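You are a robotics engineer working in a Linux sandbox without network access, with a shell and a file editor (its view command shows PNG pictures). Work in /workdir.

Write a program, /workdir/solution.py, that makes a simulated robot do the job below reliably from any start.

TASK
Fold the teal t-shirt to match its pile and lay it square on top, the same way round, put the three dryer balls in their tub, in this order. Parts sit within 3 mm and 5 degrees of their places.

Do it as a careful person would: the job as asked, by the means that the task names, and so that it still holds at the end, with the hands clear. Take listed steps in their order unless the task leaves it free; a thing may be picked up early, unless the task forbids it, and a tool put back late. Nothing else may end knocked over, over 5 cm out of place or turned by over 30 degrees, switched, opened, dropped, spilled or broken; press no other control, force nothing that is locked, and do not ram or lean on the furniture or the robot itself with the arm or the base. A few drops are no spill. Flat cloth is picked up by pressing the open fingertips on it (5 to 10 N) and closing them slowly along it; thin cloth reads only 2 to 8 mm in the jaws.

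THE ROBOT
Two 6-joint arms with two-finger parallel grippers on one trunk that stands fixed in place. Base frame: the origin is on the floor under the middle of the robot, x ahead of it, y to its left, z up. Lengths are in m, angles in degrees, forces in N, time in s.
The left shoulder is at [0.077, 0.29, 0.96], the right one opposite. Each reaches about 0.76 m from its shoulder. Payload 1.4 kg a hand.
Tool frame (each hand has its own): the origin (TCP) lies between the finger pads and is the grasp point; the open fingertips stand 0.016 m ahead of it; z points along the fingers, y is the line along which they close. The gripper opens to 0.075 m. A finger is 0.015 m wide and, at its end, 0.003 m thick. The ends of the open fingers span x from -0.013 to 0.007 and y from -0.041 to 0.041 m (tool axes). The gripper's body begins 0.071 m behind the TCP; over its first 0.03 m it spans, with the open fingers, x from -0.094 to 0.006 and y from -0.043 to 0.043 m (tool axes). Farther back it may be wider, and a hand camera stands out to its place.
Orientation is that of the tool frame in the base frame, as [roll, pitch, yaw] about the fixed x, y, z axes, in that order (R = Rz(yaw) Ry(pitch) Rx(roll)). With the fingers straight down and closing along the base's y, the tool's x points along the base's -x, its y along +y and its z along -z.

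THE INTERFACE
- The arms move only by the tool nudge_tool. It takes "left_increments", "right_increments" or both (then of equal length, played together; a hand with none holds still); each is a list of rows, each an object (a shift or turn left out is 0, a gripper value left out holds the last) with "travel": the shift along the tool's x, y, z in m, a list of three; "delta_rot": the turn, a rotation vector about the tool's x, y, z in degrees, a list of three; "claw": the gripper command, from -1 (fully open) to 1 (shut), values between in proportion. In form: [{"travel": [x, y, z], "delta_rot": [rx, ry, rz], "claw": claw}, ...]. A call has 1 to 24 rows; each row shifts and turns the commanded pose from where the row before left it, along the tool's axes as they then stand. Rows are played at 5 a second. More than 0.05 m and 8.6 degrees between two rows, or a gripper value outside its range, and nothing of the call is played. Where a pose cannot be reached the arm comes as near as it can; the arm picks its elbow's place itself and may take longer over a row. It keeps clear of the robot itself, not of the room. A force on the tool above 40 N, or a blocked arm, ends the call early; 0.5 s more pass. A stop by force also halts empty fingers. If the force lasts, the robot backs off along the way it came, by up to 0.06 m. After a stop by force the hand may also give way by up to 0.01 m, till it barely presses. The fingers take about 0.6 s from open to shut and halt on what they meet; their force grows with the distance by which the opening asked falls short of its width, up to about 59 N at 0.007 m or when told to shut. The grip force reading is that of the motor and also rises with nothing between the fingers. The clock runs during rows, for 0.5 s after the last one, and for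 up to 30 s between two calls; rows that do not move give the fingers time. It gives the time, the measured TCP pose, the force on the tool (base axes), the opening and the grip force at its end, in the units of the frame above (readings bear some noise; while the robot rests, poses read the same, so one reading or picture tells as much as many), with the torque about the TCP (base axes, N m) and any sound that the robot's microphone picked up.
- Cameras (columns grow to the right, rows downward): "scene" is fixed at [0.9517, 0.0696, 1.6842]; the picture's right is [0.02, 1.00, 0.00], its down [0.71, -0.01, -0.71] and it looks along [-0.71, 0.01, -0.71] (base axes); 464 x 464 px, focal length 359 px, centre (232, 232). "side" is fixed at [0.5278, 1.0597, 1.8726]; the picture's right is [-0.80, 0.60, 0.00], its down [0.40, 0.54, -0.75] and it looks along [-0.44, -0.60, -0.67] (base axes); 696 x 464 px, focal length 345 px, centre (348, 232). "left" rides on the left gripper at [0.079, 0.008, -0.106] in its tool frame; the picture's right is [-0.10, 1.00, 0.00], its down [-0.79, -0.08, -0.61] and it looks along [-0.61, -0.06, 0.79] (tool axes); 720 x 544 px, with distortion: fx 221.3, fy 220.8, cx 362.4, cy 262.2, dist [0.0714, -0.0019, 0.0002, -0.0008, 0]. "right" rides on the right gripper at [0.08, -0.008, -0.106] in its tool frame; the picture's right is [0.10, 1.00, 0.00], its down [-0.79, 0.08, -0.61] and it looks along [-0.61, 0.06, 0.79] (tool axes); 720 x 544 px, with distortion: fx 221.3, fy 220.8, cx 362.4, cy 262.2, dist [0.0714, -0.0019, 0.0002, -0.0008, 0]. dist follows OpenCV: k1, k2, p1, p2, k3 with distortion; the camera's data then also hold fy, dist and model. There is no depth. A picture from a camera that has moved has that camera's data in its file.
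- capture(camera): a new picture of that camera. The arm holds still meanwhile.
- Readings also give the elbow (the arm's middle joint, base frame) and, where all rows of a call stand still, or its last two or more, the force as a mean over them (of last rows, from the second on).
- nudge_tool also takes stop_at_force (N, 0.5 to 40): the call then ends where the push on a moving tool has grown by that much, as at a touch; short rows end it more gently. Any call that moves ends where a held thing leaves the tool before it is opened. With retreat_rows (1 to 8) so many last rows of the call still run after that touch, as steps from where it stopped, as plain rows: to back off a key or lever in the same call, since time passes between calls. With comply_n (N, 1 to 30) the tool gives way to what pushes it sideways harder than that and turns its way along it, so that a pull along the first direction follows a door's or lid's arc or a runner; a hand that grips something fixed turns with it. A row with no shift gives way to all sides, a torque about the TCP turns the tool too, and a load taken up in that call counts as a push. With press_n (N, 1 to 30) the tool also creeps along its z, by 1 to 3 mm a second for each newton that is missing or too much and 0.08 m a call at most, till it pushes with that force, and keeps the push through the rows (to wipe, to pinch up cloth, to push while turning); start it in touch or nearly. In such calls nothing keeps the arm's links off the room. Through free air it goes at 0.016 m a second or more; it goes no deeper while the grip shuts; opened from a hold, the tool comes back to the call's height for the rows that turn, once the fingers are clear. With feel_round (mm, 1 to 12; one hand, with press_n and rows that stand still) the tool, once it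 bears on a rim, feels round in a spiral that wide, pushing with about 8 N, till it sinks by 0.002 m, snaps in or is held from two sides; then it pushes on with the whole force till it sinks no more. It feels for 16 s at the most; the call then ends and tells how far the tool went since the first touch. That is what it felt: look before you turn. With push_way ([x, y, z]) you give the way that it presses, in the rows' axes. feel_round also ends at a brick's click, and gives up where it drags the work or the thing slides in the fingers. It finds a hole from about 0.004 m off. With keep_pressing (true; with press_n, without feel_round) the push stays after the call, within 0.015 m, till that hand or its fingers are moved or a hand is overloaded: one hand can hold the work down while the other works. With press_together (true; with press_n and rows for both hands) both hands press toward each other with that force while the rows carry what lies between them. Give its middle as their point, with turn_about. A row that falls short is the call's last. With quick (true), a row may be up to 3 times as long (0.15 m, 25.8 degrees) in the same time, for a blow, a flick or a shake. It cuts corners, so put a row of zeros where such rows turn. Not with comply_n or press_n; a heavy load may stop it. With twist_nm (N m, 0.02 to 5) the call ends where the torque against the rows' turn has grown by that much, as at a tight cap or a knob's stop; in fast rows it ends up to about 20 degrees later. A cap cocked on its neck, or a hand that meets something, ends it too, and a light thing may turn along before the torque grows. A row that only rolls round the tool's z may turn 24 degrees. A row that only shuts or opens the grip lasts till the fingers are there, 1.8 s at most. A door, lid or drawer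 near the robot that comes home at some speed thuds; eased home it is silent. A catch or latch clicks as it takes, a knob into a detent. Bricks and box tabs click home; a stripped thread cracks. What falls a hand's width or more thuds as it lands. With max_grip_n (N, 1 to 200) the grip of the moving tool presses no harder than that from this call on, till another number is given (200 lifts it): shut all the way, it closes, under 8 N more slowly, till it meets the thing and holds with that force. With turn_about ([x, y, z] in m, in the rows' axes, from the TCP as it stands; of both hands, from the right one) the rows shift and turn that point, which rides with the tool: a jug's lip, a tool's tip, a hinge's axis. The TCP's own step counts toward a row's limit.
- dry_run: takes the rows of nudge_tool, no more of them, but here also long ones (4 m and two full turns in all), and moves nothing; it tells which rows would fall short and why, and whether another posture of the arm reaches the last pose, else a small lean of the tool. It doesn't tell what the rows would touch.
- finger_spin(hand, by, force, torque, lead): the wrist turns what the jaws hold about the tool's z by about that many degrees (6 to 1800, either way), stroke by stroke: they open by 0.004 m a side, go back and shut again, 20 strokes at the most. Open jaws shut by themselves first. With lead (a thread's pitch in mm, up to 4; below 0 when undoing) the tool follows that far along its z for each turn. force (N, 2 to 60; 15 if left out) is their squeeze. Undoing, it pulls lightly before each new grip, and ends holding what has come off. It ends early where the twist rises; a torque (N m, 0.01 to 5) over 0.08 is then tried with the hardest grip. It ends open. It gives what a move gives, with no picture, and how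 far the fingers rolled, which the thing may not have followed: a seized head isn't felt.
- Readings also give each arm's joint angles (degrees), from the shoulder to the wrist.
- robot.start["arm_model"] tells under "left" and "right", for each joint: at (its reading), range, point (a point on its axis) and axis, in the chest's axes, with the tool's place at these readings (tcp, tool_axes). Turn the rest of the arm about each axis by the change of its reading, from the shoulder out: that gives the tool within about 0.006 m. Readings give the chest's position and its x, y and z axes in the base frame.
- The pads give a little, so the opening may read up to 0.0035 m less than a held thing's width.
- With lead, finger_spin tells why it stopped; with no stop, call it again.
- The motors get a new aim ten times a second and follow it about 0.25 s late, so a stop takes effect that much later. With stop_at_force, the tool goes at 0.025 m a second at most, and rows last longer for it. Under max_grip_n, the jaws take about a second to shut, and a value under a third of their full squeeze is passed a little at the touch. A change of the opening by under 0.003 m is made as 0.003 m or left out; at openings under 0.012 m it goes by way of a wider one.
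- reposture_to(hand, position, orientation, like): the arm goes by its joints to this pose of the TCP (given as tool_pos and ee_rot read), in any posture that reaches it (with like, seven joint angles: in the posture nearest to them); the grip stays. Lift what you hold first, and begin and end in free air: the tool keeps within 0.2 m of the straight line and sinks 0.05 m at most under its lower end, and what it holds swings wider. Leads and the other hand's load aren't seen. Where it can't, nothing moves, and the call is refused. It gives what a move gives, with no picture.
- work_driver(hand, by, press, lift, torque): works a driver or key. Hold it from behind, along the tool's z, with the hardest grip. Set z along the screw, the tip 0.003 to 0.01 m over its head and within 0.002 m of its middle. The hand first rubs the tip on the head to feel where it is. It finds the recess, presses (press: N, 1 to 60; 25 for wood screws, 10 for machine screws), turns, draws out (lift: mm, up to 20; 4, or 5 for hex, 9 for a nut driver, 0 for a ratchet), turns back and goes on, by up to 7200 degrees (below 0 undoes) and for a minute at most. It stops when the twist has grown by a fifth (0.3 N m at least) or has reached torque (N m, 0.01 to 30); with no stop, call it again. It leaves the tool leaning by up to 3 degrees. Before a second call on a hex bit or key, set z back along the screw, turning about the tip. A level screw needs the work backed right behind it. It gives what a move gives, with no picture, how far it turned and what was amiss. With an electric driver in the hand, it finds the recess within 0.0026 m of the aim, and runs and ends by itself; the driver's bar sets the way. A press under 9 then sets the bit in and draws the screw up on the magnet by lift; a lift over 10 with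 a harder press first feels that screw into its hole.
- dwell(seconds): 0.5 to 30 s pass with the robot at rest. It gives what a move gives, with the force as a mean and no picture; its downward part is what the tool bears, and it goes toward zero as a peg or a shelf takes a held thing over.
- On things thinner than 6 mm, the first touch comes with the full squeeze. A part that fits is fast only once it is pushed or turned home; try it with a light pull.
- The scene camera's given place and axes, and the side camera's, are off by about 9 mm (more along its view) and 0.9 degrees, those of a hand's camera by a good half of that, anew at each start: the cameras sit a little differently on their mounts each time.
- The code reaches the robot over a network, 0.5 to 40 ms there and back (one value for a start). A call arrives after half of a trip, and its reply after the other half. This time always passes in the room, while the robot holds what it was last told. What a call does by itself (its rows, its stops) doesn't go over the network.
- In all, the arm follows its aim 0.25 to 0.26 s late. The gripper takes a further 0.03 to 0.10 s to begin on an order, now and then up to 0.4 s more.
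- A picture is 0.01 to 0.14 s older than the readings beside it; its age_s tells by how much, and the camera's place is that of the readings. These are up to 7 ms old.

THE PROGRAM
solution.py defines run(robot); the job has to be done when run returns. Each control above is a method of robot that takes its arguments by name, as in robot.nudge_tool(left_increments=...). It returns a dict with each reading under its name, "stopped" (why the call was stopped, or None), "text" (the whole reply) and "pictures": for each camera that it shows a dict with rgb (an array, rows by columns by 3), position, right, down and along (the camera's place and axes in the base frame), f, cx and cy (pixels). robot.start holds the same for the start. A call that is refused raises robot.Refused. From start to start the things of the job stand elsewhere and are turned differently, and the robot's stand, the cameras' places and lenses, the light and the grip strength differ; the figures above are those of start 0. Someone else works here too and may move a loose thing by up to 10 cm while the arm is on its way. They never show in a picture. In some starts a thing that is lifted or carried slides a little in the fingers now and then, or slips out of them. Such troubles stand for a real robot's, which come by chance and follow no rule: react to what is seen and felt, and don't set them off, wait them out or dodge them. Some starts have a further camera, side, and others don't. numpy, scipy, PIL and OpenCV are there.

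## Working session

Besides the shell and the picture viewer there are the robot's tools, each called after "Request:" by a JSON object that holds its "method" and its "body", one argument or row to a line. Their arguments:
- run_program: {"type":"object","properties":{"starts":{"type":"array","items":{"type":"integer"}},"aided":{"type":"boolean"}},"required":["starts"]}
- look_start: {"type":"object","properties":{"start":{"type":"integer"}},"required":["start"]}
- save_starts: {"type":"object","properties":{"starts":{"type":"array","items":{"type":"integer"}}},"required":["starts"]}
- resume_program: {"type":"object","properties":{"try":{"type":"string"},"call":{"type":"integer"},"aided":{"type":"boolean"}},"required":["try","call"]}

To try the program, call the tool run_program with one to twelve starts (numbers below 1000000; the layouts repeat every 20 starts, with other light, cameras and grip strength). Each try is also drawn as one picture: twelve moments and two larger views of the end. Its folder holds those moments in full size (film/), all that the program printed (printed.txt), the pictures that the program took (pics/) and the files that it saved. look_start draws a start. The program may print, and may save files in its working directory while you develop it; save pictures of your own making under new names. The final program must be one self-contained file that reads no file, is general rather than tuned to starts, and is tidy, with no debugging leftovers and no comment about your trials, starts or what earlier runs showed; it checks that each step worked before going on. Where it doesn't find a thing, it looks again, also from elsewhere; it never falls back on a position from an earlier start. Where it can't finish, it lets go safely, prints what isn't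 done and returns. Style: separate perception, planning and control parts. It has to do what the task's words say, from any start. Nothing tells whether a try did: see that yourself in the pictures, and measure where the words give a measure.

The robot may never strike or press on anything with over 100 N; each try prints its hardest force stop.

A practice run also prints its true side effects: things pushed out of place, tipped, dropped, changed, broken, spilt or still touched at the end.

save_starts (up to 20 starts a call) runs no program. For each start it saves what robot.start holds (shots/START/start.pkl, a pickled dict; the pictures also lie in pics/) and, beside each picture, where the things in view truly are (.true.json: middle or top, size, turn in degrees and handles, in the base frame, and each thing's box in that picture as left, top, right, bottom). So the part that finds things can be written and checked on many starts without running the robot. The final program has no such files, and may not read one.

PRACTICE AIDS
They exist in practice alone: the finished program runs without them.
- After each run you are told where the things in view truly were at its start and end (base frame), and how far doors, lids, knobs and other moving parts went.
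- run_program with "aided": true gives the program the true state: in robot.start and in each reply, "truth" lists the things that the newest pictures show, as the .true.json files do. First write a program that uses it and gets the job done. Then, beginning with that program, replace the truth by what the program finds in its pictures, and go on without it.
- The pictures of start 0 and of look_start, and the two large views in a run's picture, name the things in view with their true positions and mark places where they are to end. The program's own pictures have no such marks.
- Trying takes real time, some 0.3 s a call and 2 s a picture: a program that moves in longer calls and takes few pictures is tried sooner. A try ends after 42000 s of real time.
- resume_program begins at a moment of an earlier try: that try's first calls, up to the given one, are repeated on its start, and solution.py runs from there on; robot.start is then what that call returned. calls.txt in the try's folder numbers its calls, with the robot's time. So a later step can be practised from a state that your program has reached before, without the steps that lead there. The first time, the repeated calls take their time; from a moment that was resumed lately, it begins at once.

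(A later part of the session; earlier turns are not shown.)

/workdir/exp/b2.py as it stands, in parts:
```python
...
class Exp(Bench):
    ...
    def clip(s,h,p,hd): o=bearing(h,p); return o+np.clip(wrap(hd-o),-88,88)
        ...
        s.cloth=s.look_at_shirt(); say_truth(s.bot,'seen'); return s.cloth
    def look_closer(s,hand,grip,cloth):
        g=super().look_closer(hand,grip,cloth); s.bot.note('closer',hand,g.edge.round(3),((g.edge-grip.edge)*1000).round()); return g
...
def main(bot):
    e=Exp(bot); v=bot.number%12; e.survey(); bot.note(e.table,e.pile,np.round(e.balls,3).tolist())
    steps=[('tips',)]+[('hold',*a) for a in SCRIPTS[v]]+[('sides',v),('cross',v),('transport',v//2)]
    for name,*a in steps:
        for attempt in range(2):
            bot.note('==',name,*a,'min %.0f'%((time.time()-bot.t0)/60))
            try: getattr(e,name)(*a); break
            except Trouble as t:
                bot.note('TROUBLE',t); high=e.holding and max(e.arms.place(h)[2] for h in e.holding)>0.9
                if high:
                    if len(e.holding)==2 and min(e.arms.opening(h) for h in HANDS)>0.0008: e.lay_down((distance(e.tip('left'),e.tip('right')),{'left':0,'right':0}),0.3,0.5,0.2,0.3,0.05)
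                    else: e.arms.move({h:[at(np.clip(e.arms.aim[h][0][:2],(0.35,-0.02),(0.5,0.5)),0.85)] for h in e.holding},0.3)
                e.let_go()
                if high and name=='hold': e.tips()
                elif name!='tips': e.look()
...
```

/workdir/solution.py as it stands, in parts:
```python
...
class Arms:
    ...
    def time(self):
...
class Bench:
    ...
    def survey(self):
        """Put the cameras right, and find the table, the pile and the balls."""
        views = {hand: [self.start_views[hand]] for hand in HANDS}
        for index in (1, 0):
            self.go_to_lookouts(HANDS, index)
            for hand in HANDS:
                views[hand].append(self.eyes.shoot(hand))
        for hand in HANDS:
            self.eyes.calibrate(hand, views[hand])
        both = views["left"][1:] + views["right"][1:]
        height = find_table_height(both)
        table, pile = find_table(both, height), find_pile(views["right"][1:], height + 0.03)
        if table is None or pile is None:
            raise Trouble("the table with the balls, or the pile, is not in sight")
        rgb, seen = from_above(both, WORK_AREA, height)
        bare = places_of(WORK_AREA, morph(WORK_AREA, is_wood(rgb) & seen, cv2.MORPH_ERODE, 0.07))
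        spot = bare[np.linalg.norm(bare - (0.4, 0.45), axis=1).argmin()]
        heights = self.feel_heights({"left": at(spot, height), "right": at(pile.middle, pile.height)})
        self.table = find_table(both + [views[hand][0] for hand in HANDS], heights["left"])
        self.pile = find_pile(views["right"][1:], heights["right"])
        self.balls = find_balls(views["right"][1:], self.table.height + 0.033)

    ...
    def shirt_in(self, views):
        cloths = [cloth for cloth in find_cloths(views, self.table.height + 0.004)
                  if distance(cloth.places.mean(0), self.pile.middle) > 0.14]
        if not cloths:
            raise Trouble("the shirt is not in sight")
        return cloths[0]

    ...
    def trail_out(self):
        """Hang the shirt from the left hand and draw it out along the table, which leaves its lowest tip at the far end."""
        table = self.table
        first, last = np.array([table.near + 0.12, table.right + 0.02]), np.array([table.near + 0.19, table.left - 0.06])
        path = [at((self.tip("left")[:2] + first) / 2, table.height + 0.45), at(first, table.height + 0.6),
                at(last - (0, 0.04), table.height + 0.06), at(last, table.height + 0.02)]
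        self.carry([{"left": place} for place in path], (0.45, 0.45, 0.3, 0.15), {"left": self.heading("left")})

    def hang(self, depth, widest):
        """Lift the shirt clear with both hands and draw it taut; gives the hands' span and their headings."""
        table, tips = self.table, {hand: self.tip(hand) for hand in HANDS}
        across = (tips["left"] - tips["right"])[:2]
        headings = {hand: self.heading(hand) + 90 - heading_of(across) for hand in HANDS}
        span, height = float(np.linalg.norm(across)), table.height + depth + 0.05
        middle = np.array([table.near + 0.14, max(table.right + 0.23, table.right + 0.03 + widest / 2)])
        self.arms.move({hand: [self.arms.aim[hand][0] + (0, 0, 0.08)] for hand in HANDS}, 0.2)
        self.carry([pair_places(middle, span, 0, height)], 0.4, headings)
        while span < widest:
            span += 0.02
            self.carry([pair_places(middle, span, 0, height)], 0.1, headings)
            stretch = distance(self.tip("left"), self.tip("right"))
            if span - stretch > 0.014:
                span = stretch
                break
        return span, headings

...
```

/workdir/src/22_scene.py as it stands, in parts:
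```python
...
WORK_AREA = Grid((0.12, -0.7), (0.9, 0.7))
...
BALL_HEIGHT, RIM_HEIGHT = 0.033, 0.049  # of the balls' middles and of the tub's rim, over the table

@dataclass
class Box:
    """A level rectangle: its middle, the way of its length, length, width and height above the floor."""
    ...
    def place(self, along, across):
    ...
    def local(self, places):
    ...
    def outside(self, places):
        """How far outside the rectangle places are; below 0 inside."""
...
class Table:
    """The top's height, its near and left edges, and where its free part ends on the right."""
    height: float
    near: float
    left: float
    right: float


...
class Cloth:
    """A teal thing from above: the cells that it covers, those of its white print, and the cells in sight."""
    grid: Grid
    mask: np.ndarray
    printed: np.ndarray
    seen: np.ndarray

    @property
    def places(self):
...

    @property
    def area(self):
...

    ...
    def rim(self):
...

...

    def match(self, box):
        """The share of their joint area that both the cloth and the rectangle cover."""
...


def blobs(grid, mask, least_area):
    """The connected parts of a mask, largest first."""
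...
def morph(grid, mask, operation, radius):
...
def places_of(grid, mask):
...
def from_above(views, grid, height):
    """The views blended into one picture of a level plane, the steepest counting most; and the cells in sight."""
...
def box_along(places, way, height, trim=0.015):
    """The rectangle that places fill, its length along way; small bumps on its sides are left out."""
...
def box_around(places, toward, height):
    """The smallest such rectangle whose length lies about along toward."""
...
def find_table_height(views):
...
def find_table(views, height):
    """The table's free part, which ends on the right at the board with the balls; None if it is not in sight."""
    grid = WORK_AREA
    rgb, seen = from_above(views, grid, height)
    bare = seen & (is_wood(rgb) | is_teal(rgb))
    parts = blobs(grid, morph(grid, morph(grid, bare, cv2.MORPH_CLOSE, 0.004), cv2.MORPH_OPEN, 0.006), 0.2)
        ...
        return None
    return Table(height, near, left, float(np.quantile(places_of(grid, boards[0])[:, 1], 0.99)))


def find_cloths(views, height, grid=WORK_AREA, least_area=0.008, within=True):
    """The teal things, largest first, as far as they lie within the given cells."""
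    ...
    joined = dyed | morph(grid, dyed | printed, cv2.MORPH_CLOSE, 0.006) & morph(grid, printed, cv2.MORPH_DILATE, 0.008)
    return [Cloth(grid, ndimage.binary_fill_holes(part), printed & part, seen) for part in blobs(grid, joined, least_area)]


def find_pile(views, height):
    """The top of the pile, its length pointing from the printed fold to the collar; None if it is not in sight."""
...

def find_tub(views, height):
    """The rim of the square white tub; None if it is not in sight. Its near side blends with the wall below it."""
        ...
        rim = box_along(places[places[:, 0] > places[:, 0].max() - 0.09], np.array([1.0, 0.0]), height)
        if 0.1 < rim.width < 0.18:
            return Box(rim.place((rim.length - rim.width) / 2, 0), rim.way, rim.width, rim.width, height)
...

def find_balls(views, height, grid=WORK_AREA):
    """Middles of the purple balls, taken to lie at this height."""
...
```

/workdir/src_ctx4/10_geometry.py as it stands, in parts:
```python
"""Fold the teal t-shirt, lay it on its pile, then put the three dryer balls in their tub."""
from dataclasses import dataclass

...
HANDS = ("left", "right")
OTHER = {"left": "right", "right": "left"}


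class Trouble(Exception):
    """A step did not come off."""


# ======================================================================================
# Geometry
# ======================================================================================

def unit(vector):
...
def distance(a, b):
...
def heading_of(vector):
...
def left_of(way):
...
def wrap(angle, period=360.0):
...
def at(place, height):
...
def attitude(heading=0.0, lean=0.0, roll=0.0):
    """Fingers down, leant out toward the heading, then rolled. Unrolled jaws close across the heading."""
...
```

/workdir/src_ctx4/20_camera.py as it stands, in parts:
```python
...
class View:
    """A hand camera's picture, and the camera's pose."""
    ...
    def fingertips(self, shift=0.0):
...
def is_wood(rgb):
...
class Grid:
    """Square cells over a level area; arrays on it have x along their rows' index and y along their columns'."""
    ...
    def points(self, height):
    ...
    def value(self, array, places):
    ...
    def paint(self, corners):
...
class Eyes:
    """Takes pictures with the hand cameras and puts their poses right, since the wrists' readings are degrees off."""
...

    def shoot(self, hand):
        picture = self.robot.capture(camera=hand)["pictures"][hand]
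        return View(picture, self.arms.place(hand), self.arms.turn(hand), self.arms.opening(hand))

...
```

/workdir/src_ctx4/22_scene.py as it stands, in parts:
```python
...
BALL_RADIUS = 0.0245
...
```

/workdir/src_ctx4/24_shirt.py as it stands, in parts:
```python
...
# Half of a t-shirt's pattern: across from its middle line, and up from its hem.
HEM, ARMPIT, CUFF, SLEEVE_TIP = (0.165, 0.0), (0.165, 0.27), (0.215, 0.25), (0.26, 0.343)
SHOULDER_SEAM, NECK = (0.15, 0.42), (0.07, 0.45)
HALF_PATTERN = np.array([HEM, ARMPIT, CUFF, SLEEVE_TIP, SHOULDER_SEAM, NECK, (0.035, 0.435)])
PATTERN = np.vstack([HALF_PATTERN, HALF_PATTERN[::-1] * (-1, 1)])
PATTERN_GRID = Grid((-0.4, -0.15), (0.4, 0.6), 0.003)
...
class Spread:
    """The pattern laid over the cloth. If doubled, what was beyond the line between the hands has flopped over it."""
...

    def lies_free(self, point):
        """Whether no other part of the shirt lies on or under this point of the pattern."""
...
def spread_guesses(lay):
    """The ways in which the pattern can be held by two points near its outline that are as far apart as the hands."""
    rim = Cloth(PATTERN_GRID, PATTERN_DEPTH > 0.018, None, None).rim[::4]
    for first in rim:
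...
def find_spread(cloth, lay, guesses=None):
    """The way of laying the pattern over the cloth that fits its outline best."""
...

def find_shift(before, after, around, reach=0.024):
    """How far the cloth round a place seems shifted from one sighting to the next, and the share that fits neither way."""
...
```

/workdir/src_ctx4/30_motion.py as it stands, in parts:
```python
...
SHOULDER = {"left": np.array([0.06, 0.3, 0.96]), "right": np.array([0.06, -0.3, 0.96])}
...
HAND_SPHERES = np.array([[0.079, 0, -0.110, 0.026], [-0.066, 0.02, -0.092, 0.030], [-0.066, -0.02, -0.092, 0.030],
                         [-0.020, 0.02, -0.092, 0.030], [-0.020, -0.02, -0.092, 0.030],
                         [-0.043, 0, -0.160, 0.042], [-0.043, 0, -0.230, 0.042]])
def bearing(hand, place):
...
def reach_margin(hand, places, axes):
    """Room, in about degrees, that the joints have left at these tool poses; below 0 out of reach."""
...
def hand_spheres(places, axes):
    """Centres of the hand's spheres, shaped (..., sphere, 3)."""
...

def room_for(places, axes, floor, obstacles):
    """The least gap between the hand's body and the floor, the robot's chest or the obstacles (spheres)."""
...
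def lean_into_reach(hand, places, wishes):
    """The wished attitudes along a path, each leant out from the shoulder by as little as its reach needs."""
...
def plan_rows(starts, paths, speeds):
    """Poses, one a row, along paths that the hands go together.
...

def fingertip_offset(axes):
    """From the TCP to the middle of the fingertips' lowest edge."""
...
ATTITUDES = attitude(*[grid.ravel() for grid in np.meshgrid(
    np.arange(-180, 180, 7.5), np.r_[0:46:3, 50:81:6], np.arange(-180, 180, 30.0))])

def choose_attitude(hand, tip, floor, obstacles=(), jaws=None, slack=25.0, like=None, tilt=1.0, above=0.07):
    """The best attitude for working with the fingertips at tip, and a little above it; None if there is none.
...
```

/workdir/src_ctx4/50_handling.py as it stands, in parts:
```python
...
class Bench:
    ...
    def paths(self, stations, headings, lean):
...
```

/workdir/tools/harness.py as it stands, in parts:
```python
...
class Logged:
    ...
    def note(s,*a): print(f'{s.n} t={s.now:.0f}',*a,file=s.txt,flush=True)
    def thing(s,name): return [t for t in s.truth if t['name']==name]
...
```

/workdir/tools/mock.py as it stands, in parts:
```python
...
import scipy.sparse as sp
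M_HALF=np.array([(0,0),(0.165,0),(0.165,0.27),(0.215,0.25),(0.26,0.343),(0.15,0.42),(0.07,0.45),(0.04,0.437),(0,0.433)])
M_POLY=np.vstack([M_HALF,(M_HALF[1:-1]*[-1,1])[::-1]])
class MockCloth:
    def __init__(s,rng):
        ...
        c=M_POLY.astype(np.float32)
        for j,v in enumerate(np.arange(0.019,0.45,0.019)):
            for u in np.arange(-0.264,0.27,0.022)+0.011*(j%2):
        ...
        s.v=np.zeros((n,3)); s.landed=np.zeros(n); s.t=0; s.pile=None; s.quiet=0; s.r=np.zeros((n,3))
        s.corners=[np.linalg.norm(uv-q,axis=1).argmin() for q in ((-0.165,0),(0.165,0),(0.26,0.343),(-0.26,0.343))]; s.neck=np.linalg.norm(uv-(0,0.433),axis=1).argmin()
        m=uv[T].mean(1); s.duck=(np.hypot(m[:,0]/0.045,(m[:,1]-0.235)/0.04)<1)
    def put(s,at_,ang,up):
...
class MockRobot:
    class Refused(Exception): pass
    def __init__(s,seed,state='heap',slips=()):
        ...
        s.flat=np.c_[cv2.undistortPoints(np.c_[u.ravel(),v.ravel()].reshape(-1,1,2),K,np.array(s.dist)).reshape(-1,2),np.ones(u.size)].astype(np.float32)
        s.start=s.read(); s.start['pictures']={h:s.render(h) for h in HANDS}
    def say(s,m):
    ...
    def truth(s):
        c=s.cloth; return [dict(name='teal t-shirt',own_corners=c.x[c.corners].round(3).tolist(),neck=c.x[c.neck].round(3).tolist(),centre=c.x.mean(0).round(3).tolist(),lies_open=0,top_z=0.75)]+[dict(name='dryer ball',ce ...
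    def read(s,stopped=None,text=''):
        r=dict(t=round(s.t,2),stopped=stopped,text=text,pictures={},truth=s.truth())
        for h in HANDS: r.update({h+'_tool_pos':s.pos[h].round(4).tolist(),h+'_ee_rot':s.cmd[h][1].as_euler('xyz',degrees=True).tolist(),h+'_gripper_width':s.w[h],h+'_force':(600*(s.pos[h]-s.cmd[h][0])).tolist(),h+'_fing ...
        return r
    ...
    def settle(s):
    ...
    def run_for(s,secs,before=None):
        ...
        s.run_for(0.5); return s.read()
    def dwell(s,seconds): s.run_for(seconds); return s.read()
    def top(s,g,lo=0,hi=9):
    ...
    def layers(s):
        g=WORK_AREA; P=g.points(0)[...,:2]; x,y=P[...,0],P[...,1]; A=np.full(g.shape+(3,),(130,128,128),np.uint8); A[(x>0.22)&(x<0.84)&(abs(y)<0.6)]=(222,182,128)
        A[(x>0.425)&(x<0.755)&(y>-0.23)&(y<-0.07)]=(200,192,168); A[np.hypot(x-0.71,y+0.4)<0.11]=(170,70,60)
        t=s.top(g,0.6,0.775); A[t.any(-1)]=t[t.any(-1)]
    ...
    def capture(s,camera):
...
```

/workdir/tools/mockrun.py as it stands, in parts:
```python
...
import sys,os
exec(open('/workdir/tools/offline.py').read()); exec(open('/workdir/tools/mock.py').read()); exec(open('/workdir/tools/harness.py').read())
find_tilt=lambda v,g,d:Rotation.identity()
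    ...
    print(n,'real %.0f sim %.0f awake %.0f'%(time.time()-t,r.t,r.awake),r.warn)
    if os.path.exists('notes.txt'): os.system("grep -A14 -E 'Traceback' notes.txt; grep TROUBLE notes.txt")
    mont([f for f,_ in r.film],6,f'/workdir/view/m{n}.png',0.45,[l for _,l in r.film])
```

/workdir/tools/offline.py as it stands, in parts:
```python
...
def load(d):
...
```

```bash
cd /workdir; python - <<'E'
p='/workdir/src/22_scene.py'; t=open(p).read()
t=t.replace('''    """The top's height, its near and left edges, and where its free part ends on the right."""
    height: float
    near: float
    left: float
    right: float
''','''    """The top's height, its near and left edges, where its free part ends on the right, and the board that lies there."""
    height: float
    near: float
    left: float
    right: float
    board: np.ndarray

    def cells(self, grid):
        places = grid.points(0)
        return (places[..., 0] > self.near - 0.004) & (places[..., 1] < self.left + 0.004)
''')
t=t.replace('''    return Table(height, near, left, float(np.quantile(places_of(grid, boards[0])[:, 1], 0.99)))
''','''    board = places_of(grid, boards[0])
    return Table(height, near, left, float(np.quantile(board[:, 1], 0.99)), board.mean(0))
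''')
t=t.replace('''def find_tub(views, height):''','''def find_tub(views, table):''').replace('''    grid = WORK_AREA
    rgb, seen = from_above(views, grid, height)
    rgb = cv2.GaussianBlur''','''    grid, height = WORK_AREA, table.height + RIM_HEIGHT
    rgb, seen = from_above(views, grid, height)
    rgb = cv2.GaussianBlur''').replace("        if 0.1 < rim.width < 0.18:","        if 0.11 < rim.width < 0.17 and distance(rim.middle, table.board) < 0.25:")
open(p,'w').write(t)

p='/workdir/src/24_shirt.py'; t=open(p).read()
a=t.index('HEM, ARMPIT'); b=t.index('PATTERN = np.vstack')
t=t[:a]+'''HEM, ARMPIT, CUFF, SLEEVE_TIP = (0.178, 0.0), (0.171, 0.28), (0.211, 0.27), (0.266, 0.355)
SHOULDER_SEAM, NECK, NAPE = (0.149, 0.427), (0.06, 0.475), (0.02, 0.465)
HALF_PATTERN = np.array([HEM, ARMPIT, CUFF, SLEEVE_TIP, SHOULDER_SEAM, NECK, NAPE])
'''+t[b:]
t=t.replace('''@dataclass
class Lay:''','''def shoulder_line(across):
    """The point of the pattern's upper outline that lies this far from its middle line."""
    corners = np.array([NAPE, NECK, SHOULDER_SEAM, SLEEVE_TIP])
    return np.array([across, np.interp(abs(across), *corners.T)])


@dataclass
class Lay:''')
t=t.replace('''    def lies_free(self, point):''','''    def way_at(self, point, way=(0.0, 1.0)):
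        """Where a way on the pattern points on the table, at this point of the pattern."""
        return unit(self.place(point) - self.place(point - 0.01 * np.array(way)))

    def outline(self):
        """The rectangle of the body, its length pointing from the hem to the collar, if it lies in one layer."""
        hem, neck = self.place((0.0, 0.0)), self.place((0.0, NECK[1]))
        return Box((hem + neck) / 2, unit(neck - hem), distance(hem, neck), 2 * HEM[0], 0.0)

    def lies_free(self, point):''')
a=t.index('def find_shift')
t=t[:a]+'''def find_flat(cloth):
    """The pattern laid over a shirt that lies in one layer, its collar toward the robot."""
    lay = Lay(cloth.places.mean(0) - (0.24, 0), 0.64, np.array([1.0, 0.0]))
    return find_spread(cloth, lay, [Spread(lay, np.array([0.0, up]), heading, 1.0, False)
                                    for up in np.arange(0.42, 0.52, 0.02) for heading in range(165, 196, 5)])


def find_shift(before, after, cells, reach):
    """How far the cloth in these cells seems shifted from one sighting to the next, and the share that still differs."""
    cells = cells & after.seen
    if cells.sum() < 400:
        return np.zeros(2), 0.0
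    stride = 1 + cells.sum() // 1500
    places, covered = places_of(after.grid, cells)[::stride], after.mask[cells][::stride]
    shifts = Grid((-reach, -reach), (reach, reach)).points(0)[..., :2].reshape(-1, 2)
    misfits = np.array([(before.grid.value(before.mask, places - shift) != covered).mean() for shift in shifts])
    best = (misfits + 0.025 * (shifts ** 2).sum(1) / reach ** 2).argmin()
    return shifts[best], float(misfits[best])


def find_drift(before, after):
    """How far the shirt as a whole has shifted between two sightings, judged by the outline that is left unchanged."""
    band = morph(after.grid, after.mask, cv2.MORPH_GRADIENT, 0.008)
    return find_shift(before, after, band, 0.11)


def find_hem(views, strip, expected):
    """How far along the strip's axis its hem lies, which is about at expected; None if no view shows it."""
    middle = strip.place(expected, 0)
    grid, found = Grid(middle - 0.1, middle + 0.1), []
    for view in views:
        for cloth in find_cloths([view], strip.height, grid, 0.002)[:1]:
            along, across = strip.local(cloth.places).T
            band = along[np.abs(across) < 0.05]
            if len(band) > 300:
                hem = np.quantile(band, 0.02) - 0.002
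                if abs(hem - expected) < 0.06 and grid.value(cloth.seen, strip.place(hem - 0.015, 0)):
                    found.append(hem)
    return float(np.mean(found)) if found else None
'''
open(p,'w').write(t)

p='/workdir/src/20_camera.py'; t=open(p).read()
t=t.replace('''    def shoot(self, hand):
''','''    def shoot(self, hand):
        self.arms.settle()
''')
open(p,'w').write(t)
E
cat > /tmp/q.py <<'E'
exec(open('/workdir/tools/offline.py').read())
for p,l in (((0.25,0.22,1.05),13),((0.26,0.22,1.07),19),((0.26,0.22,1.04),11),((0.5,-0.17,1.0),20),((0.52,-0.15,0.98),18),((0.3,0.48,1.05),15)):
    h='left' if p[1]>0 else 'right'
    print(p,l,reach_margin(h,np.array(p),attitude(0,l).as_matrix()))
# max pinch reach vs lean
for lean in (30,36,39,42,45):
    for r in np.arange(0.68,0.5,-0.002):
        R=attitude(0,lean).as_matrix(); p=np.array([0.06+r,0.3,0.74])-fingertip_offset(R)
        if reach_margin('left',p-[0,0,0.012],R)>1.5: print(lean,round(r,3),room_for(p,R,0.74,[])); break
E
python /tmp/q.py; grep -h -A1 -E "closer" runs/008*/notes.txt | grep -c pinched; python - <<'E'
exec(open('/workdir/tools/offline.py').read())
rows=[]
for d in sorted(glob.glob('/workdir/runs/008*')):
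    for e in load(d):
        if e['name']=='nudge_tool' and e['stack'][-3:-1]==['pinch','grip']:
            for h in HANDS:
                if e['args'].get(h+'_increments'):
                    R=Rotation.from_euler('xyz',e[h+'_ee_rot'],degrees=True); rows.append((round(np.degrees(np.arccos(-R.apply([0,0,1])[2]))),e[h+'_gripper_width']))
rows=np.array(rows)
for lo in range(0,60,6):
    m=(rows[:,0]>=lo)&(rows[:,0]<lo+6); print(lo,m.sum(),(rows[m,1]<0.0008).sum())
E
```

```text
(0.25, 0.22, 1.05) 13 4.337083344021279
(0.26, 0.22, 1.07) 19 5.089492415055609
(0.26, 0.22, 1.04) 11 5.62203891230696
(0.5, -0.17, 1.0) 20 10.919341040846103
(0.52, -0.15, 0.98) 18 2.0817242003342007
(0.3, 0.48, 1.05) 15 6.025369418957857
30 0.612 0.05161920087683927
36 0.636 0.03802781787389278
39 0.65 0.030980002596940243
42 0.66 0.023789713745954972
45 0.672 0.016476659402887023
79
0 49 0
6 8 0
12 2 0
18 23 2
24 14 1
30 9 2
36 2 0
42 1 0
48 4 3
54 0 0
```

```bash
cd /workdir; python - <<'E'
p='/workdir/src/30_motion.py'; t=open(p).read()
a=t.index('def choose_attitude')
t=t[:a]+'''def rank_attitudes(hand, tip, floor, obstacles, jaws=None, like=None, tilt=1.0, most_lean=80.0, above=0.07):
    """Attitudes for working with the fingertips at tip, and a little above it: a few different ones, the best first.

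    The hand stays clear of the floor and of the obstacles (spheres). Its jaws close about along the heading jaws
    and stand no more than tilt degrees off level; like is an attitude to stay near."""
    turns = ATTITUDES[np.abs(ATTITUDES.as_matrix()[:, 2, 1]) < np.sin(np.radians(tilt)) + 1e-6]
    axes = turns.as_matrix()
    places = tip - fingertip_offset(axes)
    margin = np.minimum(reach_margin(hand, places - [0, 0, 0.012], axes), reach_margin(hand, places + [0, 0, above], axes))
    clearance = room_for(places, axes, floor, obstacles)
    lean, slant = np.degrees(np.arccos(np.clip(-axes[:, 2, 2], -1, 1))), np.degrees(np.arcsin(np.abs(axes[:, 2, 1]).clip(0, 1)))
    roll = wrap(np.degrees(np.arctan2(-axes[:, 1, 0], -axes[:, 0, 0])) - bearing(hand, tip))
    cost = (lean / 25) ** 2 + (slant / 25) ** 2 + (roll / 110) ** 4 + 3 / (1 + margin.clip(0))
    cost += 3 * (1 - clearance / 0.035).clip(0) ** 2
    if jaws is not None:
        cost += (wrap(np.degrees(np.arctan2(axes[:, 1, 1], axes[:, 0, 1])) - jaws, 180) / 25) ** 2
    if like is not None:
        cost += (np.degrees((turns * like.inv()).magnitude()) / 20) ** 2
    cost[(margin < 1.5) | (clearance < 0.012) | (lean > most_lean + 0.5)] = np.inf
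    ranked = []
    while np.isfinite(cost.min()) and len(ranked) < 8:
        ranked.append(turns[cost.argmin()])
        cost[np.degrees((turns * ranked[-1].inv()).magnitude()) < 12] = np.inf
    return ranked
'''
t=t.replace('''def room_for(''','''def hand_body(place, turn):
    """The hand as an obstacle: spheres (x, y, z, radius)."""
    return list(np.column_stack([hand_spheres(place, turn.as_matrix()), HAND_SPHERES[:, 3]]))


def gap_between_hands(poses):
    """The least gap between the two hands at each of their poses (places, attitudes)."""
    left, right = (hand_spheres(places, turns.as_matrix()) for places, turns in (poses[hand] for hand in HANDS))
    apart = np.linalg.norm(left[..., :, None, :] - right[..., None, :, :], axis=-1)
    return (apart - HAND_SPHERES[:, 3, None] - HAND_SPHERES[:, 3]).min((-1, -2))


def room_for(''')
t=t.replace('''def fingertip_offset(axes):''','''def rows_through(start, places, turns):
    """The steps, in the tool's own axes, from the pose start through these poses."""
    before = Rotation.concatenate([start[1], turns])[:-1].inv()
    travels = before.apply(np.diff(np.vstack([start[0], places]), axis=0))
    return [{"travel": travel.tolist(), "delta_rot": turn.tolist()}
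            for travel, turn in zip(travels, (before * turns).as_rotvec(degrees=True))]


def fingertip_offset(axes):''')
open(p,'w').write(t)
E
cat > src/32_plans.py <<'E'


# ======================================================================================
# Planning: where to take hold of the shirt, and where to carry it
# ======================================================================================

PINCH_OPENING, PINCH_LEAN = 0.044, 42.0
SLEEVE_GRIP = 0.2  # from the shirt's middle line, for laying it flat
END_GRIP = 0.08  # from the middle line, for holding the narrow shirt by an end
SIDE = {"left": -1, "right": 1}  # the sign of a hand's side, across a shirt whose collar is toward the robot


@dataclass
class Grip:
    """A pinch at the cloth's outline: one finger goes on the cloth, a bite inward from the edge."""
    edge: np.ndarray
    inward: np.ndarray
    bite: float = 0.026
    like: Rotation = None

    def middle(self, table, turn=None):
        """The place midway between the open fingers, both of which must come down on the table."""
        jaws = self.inward if turn is None else unit(turn.apply([0, 1, 0])[:2])
        middle = self.edge + self.bite * self.inward - jaws * np.sign(jaws @ self.inward) * PINCH_OPENING / 2
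        margin = np.abs(jaws) * PINCH_OPENING / 2 + 0.017
        return np.array([max(middle[0], table.near + margin[0]), min(middle[1], table.left - margin[1])])


def grip_near(cloth, place, **options):
    """A grip at the point of the outline nearest to a place."""
    rim, places = cloth.rim, cloth.places
    edge = rim[np.linalg.norm(rim - place, axis=1).argmin()]
    return Grip(edge, unit(places[np.linalg.norm(places - edge, axis=1) < 0.04].mean(0) - edge), **options)


def grip_at_tip(cloth, place, outward, radius=0.06, **options):
    """A grip at the point that sticks out farthest along outward, near a place."""
    rim = cloth.rim
    apart = np.linalg.norm(rim - place, axis=1)
    rim = rim[apart < max(radius, apart.min() + 0.02)]
    height = rim @ unit(outward)
    return grip_near(cloth, rim[height > height.max() - 0.004].mean(0), **options)


def grip_along(cloth, place, outward, **options):
    """A grip where the line from a place along outward last leaves the cloth."""
    offsets = cloth.rim - place
    edge = cloth.rim[(offsets @ outward - 10 * (np.abs(offsets @ left_of(outward)) - 0.002).clip(0)).argmax()]
    return Grip(edge, -outward, **options)


def grips_at_tips(cloth, place, count):
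    """Grips at points that stick out far from a place, well apart, the farthest first."""
    rim, grips = cloth.rim, []
    while len(rim) and len(grips) < count:
        tip = rim[np.linalg.norm(rim - place, axis=1).argmax()]
        grips.append(grip_at_tip(cloth, tip, tip - place, 0.02))
        rim = rim[np.linalg.norm(rim - tip, axis=1) > 0.05]
    return grips


def grip_at_corner(cloth, spread, corner):
    return grip_at_tip(cloth, spread.place(corner), spread.way_at(corner, (np.sign(corner[0]), -1)))


def sleeve_grips(cloth, spread):
    """Grips at the tops of the sleeves, by hand, if the shirt can be laid front down from them; else None."""
    points = [shoulder_line(side * SLEEVE_GRIP) for side in (-1, 1)]
    grips = sorted((grip_near(cloth, spread.place(point), bite=0.022) for point in points), key=lambda grip: -grip.edge[1])
    across = grips[0].edge - grips[1].edge
    if (spread.overlap > 0.8 and not cloth.shows_print and all(spread.lies_free(point) for point in points)
            and np.linalg.norm(across) > 1.6 * SLEEVE_GRIP and across[1] > 0.18 and spread.way_at(NAPE)[0] < 0):
        return dict(zip(HANDS, grips))
    return None


def grip_to_start_over(cloth, spread):
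    """A grip for the left hand at a tip of the shirt from which it will come to lie the other way up, or more open.

    That is the wearer's right hem corner if the body lies open, and otherwise the tip that the right hand held."""
    corners = [np.array(HEM) * (side, 1) for side in (-1, 1)]
    across = spread.place(corners[0]) - spread.place(corners[1])
    if spread.overlap > 0.8 and np.linalg.norm(across) > 1.8 * HEM[0] and abs(unit(across)[1]) > 0.92:
        wearers_right = left_of(spread.way_at((0.0, 0.1))) * (1 if cloth.shows_print else -1)
        return grip_at_corner(cloth, spread, max(corners, key=lambda corner: spread.place(corner) @ wearers_right))
    return grip_at_tip(cloth, spread.lay.middle - (0, spread.lay.span / 2), (0.3, -1.0))


def hem_grips(cloth, body, side, first):
    """Grips at one side of the shirt's hem, from first above the hem on, each nearer to the robot than the last."""
    return [grip_along(cloth, body.place(up - body.length / 2, 0), side * left_of(body.way), bite=0.022)
            for up in np.arange(first, 0.13, 0.015)]


def end_grips(cloth, box, end, lean):
    """Grips, by hand, at one end (1 or -1) of a narrow shirt that lies away from the robot, the hands back to back."""
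    grips = sorted((grip_along(cloth, box.place(0, side * END_GRIP), end * box.way, bite=0.03) for side in (-1, 1)),
                   key=lambda grip: -grip.edge[1])
    for hand, grip in zip(HANDS, grips):
        grip.like = attitude(heading_of(grip.inward) + 85 * SIDE[hand], lean)
    return dict(zip(HANDS, grips))


@dataclass
class Flap:
    """A part of one side of the shirt, from low to high above the hem, and whether it is held at its tip."""
    side: int
    low: float
    high: float
    by_tip: bool


FLAPS = [Flap(1, 0.02, 0.12, False), Flap(-1, 0.02, 0.12, False), Flap(1, 0.24, 0.46, True), Flap(-1, 0.24, 0.46, True),
         Flap(1, 0.1, 0.26, True), Flap(-1, 0.1, 0.26, True)]
HEM_TAPER, FOLD_ROUNDING, FOLD_TOLERANCE = 0.012, 0.004, 0.018


def fold_line(body, width, places):
    """How far from the middle line the sides are to be folded at these places; the hem ends up a little narrower."""
    return width / 2 - HEM_TAPER * np.clip(0.7 - body.local(places)[..., 0] / body.length * 1.4, 0, 1.2) / 1.2


def overhang(body, width, flap, places):
    """How far places stick out over the fold line on a flap's side."""
    return flap.side * body.local(places)[..., 1] - fold_line(body, width, places)


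def flap_grips(cloth, body, width, flap):
    """Grips for folding a flap in, the best first; none if it lies within the fold line."""
    rim = cloth.rim
    up = body.local(rim)[:, 0] + body.length / 2
    rim = rim[(up > flap.low) & (up < flap.high)]
    excess = overhang(body, width, flap, rim)
    if not len(rim) or excess.max() < FOLD_TOLERANCE:
        return []
    if flap.by_tip:
        return [grip_near(cloth, rim[excess > excess.max() - 0.004].mean(0))]
    return [grip for grip in hem_grips(cloth, body, flap.side, 0.035)
            if overhang(body, width, flap, grip.edge) > 0.7 * excess.max()]


def fold_arc(start, end, base):
    """Places that carry a pinched edge over to the far side of a fold without dragging what lies flat."""
    half = distance(start, end) / 2
    return [at(start + share * (end - start), base + max(0.85 * half * height, 0.022))
            for share, height in ((0.2, 0.55), (0.5, 1.0), (0.8, 0.6), (1.0, 0.0))]


def carry_pose(hand, tip, heading, lean, floor, obstacles):
    """A pose with the fingertips at tip and the fingers about down at this heading, as far as reach and room allow."""
    out = bearing(hand, tip)
    wish = attitude(out + np.clip(wrap(heading - out), -95, 95), lean)
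    place = tip - fingertip_offset(wish.as_matrix())
    for _ in range(2):
        turn = lean_into_reach(hand, place[None], Rotation.concatenate([wish]))[0]
        place = tip - fingertip_offset(turn.as_matrix())
    if room_for(place, turn.as_matrix(), floor, obstacles) > 0.012:
        return place, wish
    for turn in rank_attitudes(hand, tip, floor, obstacles, like=turn, tilt=90, above=0.03):
        return tip - fingertip_offset(turn.as_matrix()), turn
    raise Trouble(f"the {hand} hand has no room at {tip.round(2)}")


def pair_places(middle, span, way, height):
    """Places of both hands, span apart and square to a way, the left hand on its left."""
    return {hand: at(middle - SIDE[hand] * left_of(way) * span / 2, height) for hand in HANDS}


# ======================================================================================
# Planning: the balls
# ======================================================================================

def ball_spheres(balls):
    return [np.r_[ball, BALL_RADIUS] for ball in balls]


def rim_spheres(tub):
    corners = tub.corners(-0.01)
    return [np.r_[place, tub.height - 0.012, 0.012] for first, second in zip(corners, np.roll(corners, 1, axis=0))
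            for place in np.linspace(first, second, 5, endpoint=False)]


def free_spots(tub, inside):
    """Places over the tub at which to let a ball go, those clear of the balls in it and near the robot first."""
    spread = tub.width / 2 - BALL_RADIUS - 0.014
    spots = [tub.place(along, across) for along in (-spread, 0, spread) for across in (-spread, spread, 0)]
    return sorted(spots, key=lambda spot: -min([distance(spot, ball[:2]) for ball in inside] + [2.2 * BALL_RADIUS]))
E
cat > src/40_control.py <<'E'


# ======================================================================================
# Control: the arms and their fingers
# ======================================================================================

FULL_OPENING = 0.075
MOST_ROWS = 24


def claw_for(opening):
    return float(np.clip(1 - 2 * opening / FULL_OPENING, -1, 1))


class Arms:
    """Moves the hands to places in the base frame, keeping track of the poses they were last told."""

    def __init__(self, robot):
        self.robot = robot
        self.reading = robot.start
        self.aim, self.wish = {}, {}
        self.settled = True
        self.aim_where_they_are(HANDS)

    def place(self, hand):
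        return np.array(self.reading[f"{hand}_tool_pos"], float)

    def turn(self, hand):
        return Rotation.from_euler("xyz", self.reading[f"{hand}_ee_rot"], degrees=True)

    def tip(self, hand):
        return self.place(hand) + fingertip_offset(self.turn(hand).as_matrix())

    def heading(self, hand):
        return heading_of(self.turn(hand).apply([0, 1, 0])) - 90

    def opening(self, hand):
        return self.reading[f"{hand}_gripper_width"]

    def lag(self, hand):
        """How far the hand stands off the place it was told."""
        return self.place(hand) - self.aim[hand][0]

    def aim_where_they_are(self, hands):
        for hand in hands:
            self.aim[hand], self.wish[hand] = (self.place(hand), self.turn(hand)), self.turn(hand)

    def plan(self, paths, speed):
        """Poses, one a row, for paths of places or of (place, attitude); a place alone keeps the attitude."""
        full = {}
        for hand, path in paths.items():
            full[hand], wish = [], self.wish[hand]
            for point in path:
                place, wish = point if isinstance(point, tuple) else (point, wish)
                full[hand].append((np.array(place, float), wish))
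        legs = len(next(iter(full.values())))
        poses, quick = plan_rows({hand: (*self.aim[hand], self.wish[hand]) for hand in paths}, full,
                                 np.broadcast_to(speed, legs))
        if gap_between_hands({**self.aim, **poses}).min() < min(0.003, gap_between_hands(self.aim) - 0.003):
            raise Trouble("the hands would meet")
        return poses, {hand: path[-1][1] for hand, path in full.items()}, quick

    def can_go(self, paths):
        try:
            poses, rows = self.plan(paths, 0.3)[0], {}
            for hand, (places, turns) in poses.items():
                some = np.unique(np.linspace(0, len(places) - 1, MOST_ROWS).round().astype(int))
                rows[f"{hand}_increments"] = rows_through(self.aim[hand], places[some], turns[some])
            return "fall short" not in self.robot.dry_run(**rows)["text"]
        except (Trouble, self.robot.Refused):
            return False

    def move(self, paths, speed=0.5, opening=None, rest=0):
        poses, wishes, quick = self.plan(paths, speed)
        rows = {hand: rows_through(self.aim[hand], *poses[hand]) for hand in poses}
        count = len(next(iter(rows.values())))
        for hand in rows:
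            if opening is not None:
                rows[hand][0]["claw"] = claw_for(opening)
            rows[hand] += [{"travel": [0.0, 0.0, 0.0]}] * rest
        for first in range(0, count + rest, MOST_ROWS):
            self.send({hand: rows[hand][first:first + MOST_ROWS] for hand in rows}, **({"quick": True} if quick else {}))
            last = min(first + MOST_ROWS, count) - 1
            for hand, (places, turns) in poses.items():
                self.aim[hand] = places[last], turns[last]
        self.wish.update(wishes)

    def rise(self, hands, height):
        """Lift hands straight up; if the planner finds no way, as far as they will go."""
        try:
            self.move({hand: [self.aim[hand][0] + (0, 0, min(0.03, height / 2)), self.aim[hand][0] + (0, 0, height)]
                       for hand in hands}, (0.15, 0.45))
        except Trouble:
            for hand in hands:
                back = 0.15 * unit(SHOULDER[hand] - self.place(hand)) * (1, 1, 0)
                with suppress(Trouble):
                    self.send({hand: [{"travel": self.aim[hand][1].inv().apply((back + (0, 0, 1)) * height / 5).tolist()}] * 5})
                self.aim_where_they_are([hand])

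    def swing_to(self, hand, place, turn, opening):
        """Take an empty hand to a pose in free air; by its joints if it cannot go straight."""
        try:
            self.move({hand: [(place, turn)]}, 0.7, opening)
        except Trouble:
            self.call(self.robot.reposture_to, [hand], hand=hand, position=[float(value) for value in place],
                      orientation=turn.as_euler("xyz", degrees=True).tolist(), like=self.robot.start[f"{hand}_joint angles"])
            self.aim[hand], self.wish[hand] = (np.array(place, float), turn), turn
            self.grip([hand], opening)

    def grip(self, hands, opening, **options):
        self.send({hand: [{"claw": claw_for(opening)}] for hand in hands}, **options)

    def settle(self):
        if not self.settled:
            self.reading, self.settled = self.robot.dwell(seconds=0.5), True

    def send(self, rows, **options):
        self.call(self.robot.nudge_tool, rows, **{f"{hand}_increments": rows[hand] for hand in rows}, **options)

    def call(self, control, hands, **arguments):
        try:
            self.reading, self.settled = control(**arguments), False
        except self.robot.Refused as refusal:
            raise Trouble(f"a move was refused: {refusal}") from refusal
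        if self.reading["stopped"] or "out of reach" in self.reading["text"]:
            self.aim_where_they_are(hands)
            raise Trouble(self.reading["stopped"] or "a hand fell short of its aim")
E
sed -i 's/^from dataclasses import dataclass/from contextlib import suppress\nfrom dataclasses import dataclass, replace/' src/10_geometry.py
python - <<'E'
exec(open('/workdir/tools/offline.py').read().split("exec(compile")[0])
import glob,pickle
def load(d):
    L=[]; f=open(d+'/log.pkl','rb')
    while True:
        try: L.append(pickle.load(f))
        except Exception: return L
seen=set()
for d in sorted(glob.glob('/workdir/runs/008*')):
    for e in load(d):
        if e.get('stopped'):
            k=''.join(c for c in e['stopped'] if c.isalpha())
            if k not in seen: seen.add(k); print(d[-12:],e['n'],e['stack'][-4:-1],e['stopped'],e['left_gripper_width'],e['right_gripper_width'],e['left_tool_pos'],e['right_tool_pos'])
print(list(load(d)[0].keys())); print(load(d)[0]['left_joint angles'])
E
```

```text
s/008_start0 95 ['cross', 'carry', 'move'] stopped in row 4 (right hand): the held thing left the tool; the commanded pose is now the measured one 0.0024 0.0 [0.3929, 0.3189, 0.8561] [0.3781, 0.1858, 0.8507]
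/008_start10 103 ['pinch', 'pinch', 'grip'] stopped in row 1 (left hand): the force on the tool passed its limit at 67 N (the readings are from after the stop); the commanded pose is now the measured one 0.0284 0.0 [0.2313, 0.3177, 0.7564] [0.5073, 0.0099, 0.7632]
/008_start10 152 ['look_at_shirt', 'go_to_lookouts', 'move'] stopped in row 1 (left hand): the arm was blocked (arm near the other arm); the commanded pose is now the measured one 0.0747 0.0747 [0.4187, 0.2209, 1.0667] [0.3167, 0.1911, 0.8858]
/008_start11 102 ['pinch', 'pinch', 'move'] stopped in row 6 (left hand): the force on the tool passed its limit at 58 N (the readings are from after the stop) (hand on the other arm); the commanded pose is now the measured one 0.0435 0.0439 [0.2199, 0.1903, 0.7572] [0.2194, 0.0795, 0.7704]
s/008_start9 66 ['pinch', 'pinch', 'move'] stopped in row 5 (right hand): the arm was blocked (forearm on the other arm); the commanded pose is now the measured one 0.0437 0.044 [0.5417, -0.0181, 0.9278] [0.299, -0.0744, 0.9318]
['name', 'stopped', 'text', 't', 'left_tool_pos', 'left_ee_rot', 'left_force', 'left_moment', 'left_gripper_width', 'left_finger_force', 'left_joint angles', 'left_elbow', 'right_tool_pos', 'right_ee_rot', 'right_force', 'right_moment', 'right_gripper_width', 'right_finger_force', 'right_joint angles', 'right_elbow', 'chest position', 'chest axes', 'truth', 'arm_model']
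[30.9, 15.6, 0.0, 85.6, 80.1, 90.0, 30.7]
```

```bash
cd /workdir; python - <<'E'
p='/workdir/src/22_scene.py'; t=open(p).read()
t=t.replace('''    """A teal thing from above: the cells that it covers, those of its white print, and the cells in sight."""
    grid: Grid
    mask: np.ndarray
    printed: np.ndarray
    seen: np.ndarray
''','''    """A teal thing from above: the cells that it covers, those of its white print, the cells in sight, and its height."""
    grid: Grid
    mask: np.ndarray
    printed: np.ndarray = None
    seen: np.ndarray = None
    height: float = 0.0
''')
t=t.replace("printed & part, seen) for part in blobs(grid, joined, least_area)]","printed & part, seen, height)\n            for part in blobs(grid, joined, least_area)]")
open(p,'w').write(t)
p='/workdir/src/24_shirt.py'; t=open(p).read()
t=t.replace("PATTERN_DEPTH > 0.018, None, None)","PATTERN_DEPTH > 0.018)")
open(p,'w').write(t)
E
cat > src/50_handling.py <<'E'


# ======================================================================================
# Control: looking about
# ======================================================================================

# Poses (place, lean) from which a hand's camera shows its side of the table: the usual two, then two more.
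LOOKOUTS = {"left": [((0.42, 0.22, 1.07), 22), ((0.25, 0.22, 1.05), 13), ((0.3, 0.02, 1.08), 20), ((0.3, 0.45, 1.08), 20)],
            "right": [((0.42, -0.25, 1.07), 22), ((0.26, -0.36, 1.07), 19), ((0.3, -0.5, 1.08), 20), ((0.3, -0.15, 1.08), 20)]}
PARKING = {"left": ((0.3, 0.48, 1.05), 15), "right": LOOKOUTS["right"][1]}
FINGER_LENGTH = 0.016


class Scout:
    """Looks about, and keeps what is known of the table and of the things that stand on it."""

    def __init__(self, robot, arms):
        self.arms, self.eyes = arms, Eyes(robot, arms)
        self.start_views = {hand: View(robot.start["pictures"][hand], arms.place(hand), arms.turn(hand), arms.opening(hand))
                            for hand in HANDS}
        self.table = self.pile = self.tub = None
        self.balls = []

    def go(self, hand, place, lean):
        """Take an empty hand up and to a pose high over the table."""
        arms = self.arms
        if self.table and arms.tip(hand)[2] < self.table.height + 0.1:
            arms.rise([hand], 0.11)
        if distance(arms.aim[hand][0], place) > 0.005:
            arms.swing_to(hand, place, attitude(0, lean), FULL_OPENING)

    def make_way(self, hand):
        """Park the other hand; this one first, if it is the farther over on the wrong side."""
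        other = OTHER[hand]
        if self.arms.place(hand)[1] * SIDE[hand] > max(self.arms.place(other)[1] * SIDE[other], 0.1):
            self.go(hand, *PARKING[hand])
        self.go(other, *PARKING[other])

    def find(self, hand, finder):
        """What finder makes of a hand's views from its usual lookouts or, failing that, from more of them; else None."""
        self.make_way(hand)
        views, found = [], None
        for lookout in LOOKOUTS[hand]:
            self.go(hand, *lookout)
            views.append(self.eyes.look(hand))
            found = finder(views) if len(views) > 1 else None
            if found:
                break
        return found or None

    def calibrate(self):
        views = {hand: [self.start_views[hand]] for hand in HANDS}
        for index in (0, 1):
            self.arms.move({hand: [(LOOKOUTS[hand][index][0], attitude(0, LOOKOUTS[hand][index][1]))] for hand in HANDS},
                           0.7, FULL_OPENING)
            for hand in HANDS:
                views[hand].append(self.eyes.shoot(hand))
        for hand in HANDS:
            self.eyes.calibrate(hand, views[hand])
        return views["left"][1:], views["right"][1:]

    def survey(self):
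        """Put the cameras right, and find the table, the pile, the balls and the tub."""
        left, right = self.calibrate()
        height = find_table_height(left + right)
        table = find_table(left + right, height) or self.find("right", lambda views: find_table(left + views, height))
        pile = find_pile(right, height + 0.03) or self.find("right", lambda views: find_pile(views, height + 0.03))
        if table is None or pile is None:
            raise Trouble("the table with the balls, or the pile, is not in sight")
        rgb, seen = from_above(left, WORK_AREA, height)
        bare = places_of(WORK_AREA, morph(WORK_AREA, is_wood(rgb) & seen, cv2.MORPH_ERODE, 0.07))
        spot = bare[np.linalg.norm(bare - (table.near + 0.18, table.left - 0.15), axis=1).argmin()]
        heights = self.feel_heights({"left": at(spot, height), "right": at(pile.middle, pile.height)})
        self.table = find_table(left + right + list(self.start_views.values()), heights["left"]) or table
        self.pile = find_pile(right, heights["right"]) or pile
        self.balls, self.tub = find_balls(right, self.table.height + BALL_HEIGHT), find_tub(right, self.table)

    def feel_heights(self, places):
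        """Lower the fingers onto surfaces that are about at these places; gives the surfaces' heights."""
        arms, heights = self.arms, {}
        arms.move({hand: [(place + (0, 0, 0.12), attitude(bearing(hand, place), 8)), place + (0, 0, 0.04)]
                   for hand, place in places.items()}, (0.5, 0.15), opening=0.02, rest=1)
        sag = {hand: arms.lag(hand)[2] for hand in places}
        for _ in range(12):
            arms.move({hand: [arms.aim[hand][0] - (0, 0, 0.007)] for hand in places if hand not in heights}, 0.035)
            heights.update({hand: arms.place(hand)[2] - FINGER_LENGTH for hand in places
                            if hand not in heights and arms.lag(hand)[2] - sag[hand] > 0.007})
            if len(heights) == len(places):
                break
        arms.rise(places, 0.12)
        if len(heights) < len(places):
            raise Trouble("there is no surface where one was seen")
        return heights

    def shirt_in(self, views, thickness=0.004):
        """The largest teal thing on the table to the left of the pile; None if there is none."""
        beside_pile = WORK_AREA.points(0)[..., 1] > self.pile.corners(0.03)[:, 1].max()
        cloths = find_cloths(views, self.table.height + thickness, within=self.table.cells(WORK_AREA) & beside_pile)
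        return cloths[0] if cloths else None

    def look_at_shirt(self, thickness=0.004):
        cloth = self.find("left", lambda views: self.shirt_in(views, thickness))
        if cloth is None:
            raise Trouble("the shirt is not in sight")
        return cloth

    def look_at_pile(self):
        pile = self.find("right", lambda views: find_pile(views, self.pile.height))
        if pile is None:
            raise Trouble("the pile is not in sight")
        self.pile = pile
        return pile

    def look_closer(self, hand, place, cloth):
        """How far from this place the part of the shirt that was seen there shows to the hand above it."""
        grid = Grid(place - 0.12, place + 0.12)
        around = np.linalg.norm(grid.points(0)[..., :2] - place, axis=-1) < 0.065
        within = grid.place(np.moveaxis(np.indices(grid.shape), 0, -1))
        for near in find_cloths([self.eyes.look(hand)], cloth.height, grid, 0.0005, cloth.grid.value(cloth.seen, within))[:1]:
            shift, misfit = find_shift(cloth, near, around, 0.024)
            if misfit < 0.22:
                return shift
        raise Trouble("the shirt is no longer where it was seen")

    def floor_at(self, place):
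        return self.pile.height if self.pile.outside(place) < 0.03 else self.table.height

    def obstacles(self):
        return ball_spheres(self.balls) + (rim_spheres(self.tub) if self.tub else [])


# ======================================================================================
# Control: handling cloth
# ======================================================================================

HOVER, PRESS = 0.07, 0.009
LEAST_HOLD = 0.0008


class Handler:
    """The ways in which the hands take, carry and lay cloth."""

    def __init__(self, arms, scout):
        self.arms, self.scout = arms, scout
        self.holding = set()

    def holds(self, hand):
        return self.arms.opening(hand) > LEAST_HOLD

    def headings(self):
        return {hand: self.arms.heading(hand) for hand in self.holding}

    def span(self):
        return distance(self.arms.tip("left")[:2], self.arms.tip("right")[:2])

    def over(self, grip, turn, height):
        """The TCP's place when the fingertips stand this high over a grip."""
        middle = grip.middle(self.scout.table, turn)
        return at(middle, self.scout.floor_at(middle) + height) - fingertip_offset(turn.as_matrix())

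    def choose_grip(self, hand, grips, others=()):
        """The first of these grips that a hand can get at from where it is, and its attitude there; else None."""
        obstacles = self.scout.obstacles() + list(others)
        if OTHER[hand] in self.holding:
            obstacles += hand_body(*self.arms.aim[OTHER[hand]])
        for grip in grips:
            middle = grip.middle(self.scout.table)
            floor = self.scout.floor_at(middle)
            for turn in rank_attitudes(hand, at(middle, floor), floor, obstacles, heading_of(grip.inward), grip.like,
                                       most_lean=PINCH_LEAN):
                if self.arms.can_go({hand: [(self.over(grip, turn, height), turn) for height in (0.15, HOVER, -PRESS)]}):
                    return grip, turn
        return None

    def approach(self, choices):
        """Bring each hand over the first of its grips that it can get at; gives these grips and the attitudes."""
        chosen, bodies = {}, []
        for hand, grips in choices.items():
            if OTHER[hand] not in self.holding | set(chosen):
                self.scout.make_way(hand)
            chosen[hand] = self.choose_grip(hand, grips, bodies)
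            if chosen[hand] is None:
                raise OutOfReach(f"the {hand} hand cannot get at the shirt")
            grip, turn = chosen[hand]
            self.arms.move({hand: [(self.over(grip, turn, height), turn) for height in (0.15, HOVER)]}, (0.6, 0.3), PINCH_OPENING)
            bodies = hand_body(self.over(grip, turn, 0), turn)
        return chosen

    def pinch(self, choices, cloth):
        """Take the cloth with each hand at one of its grips; gives the places of this sighting that the hands then hold."""
        arms, chosen = self.arms, self.approach(choices)
        held, empty = {}, list(chosen)
        for deeper in (0.0, 0.008, 0.016):
            shifts, paths = {}, {}
            for hand in empty:
                grip, turn = chosen[hand]
                shifts[hand] = self.scout.look_closer(hand, grip.edge, cloth)
                grip = replace(grip, edge=grip.edge + shifts[hand], bite=grip.bite + deeper)
                paths[hand] = [self.over(grip, turn, height) for height in (0.018, -PRESS - deeper / 3)]
            arms.move(paths, (0.14, 0.034))
            self.holding |= set(empty)
            arms.grip(empty, 0.0)
            held.update({hand: arms.tip(hand)[:2] - shifts[hand] for hand in empty})
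            empty = [hand for hand in empty if not self.holds(hand)]
            if not empty:
                return held
            self.holding -= set(empty)
            arms.rise(empty, 0.025)
            arms.move({hand: [self.over(*chosen[hand], HOVER)] for hand in empty}, 0.2, PINCH_OPENING)
        raise Trouble(f"the {empty[0]} hand gets no cloth between its fingers")

    def carry(self, routes, speeds, headings, lean=0.0):
        """Take the holding hands along the first route that they can go: stations, each a place for every hand's fingertips."""
        scout = self.scout
        for stations in routes:
            try:
                paths = {hand: [carry_pose(hand, station[hand], headings[hand], lean, scout.floor_at(station[hand]),
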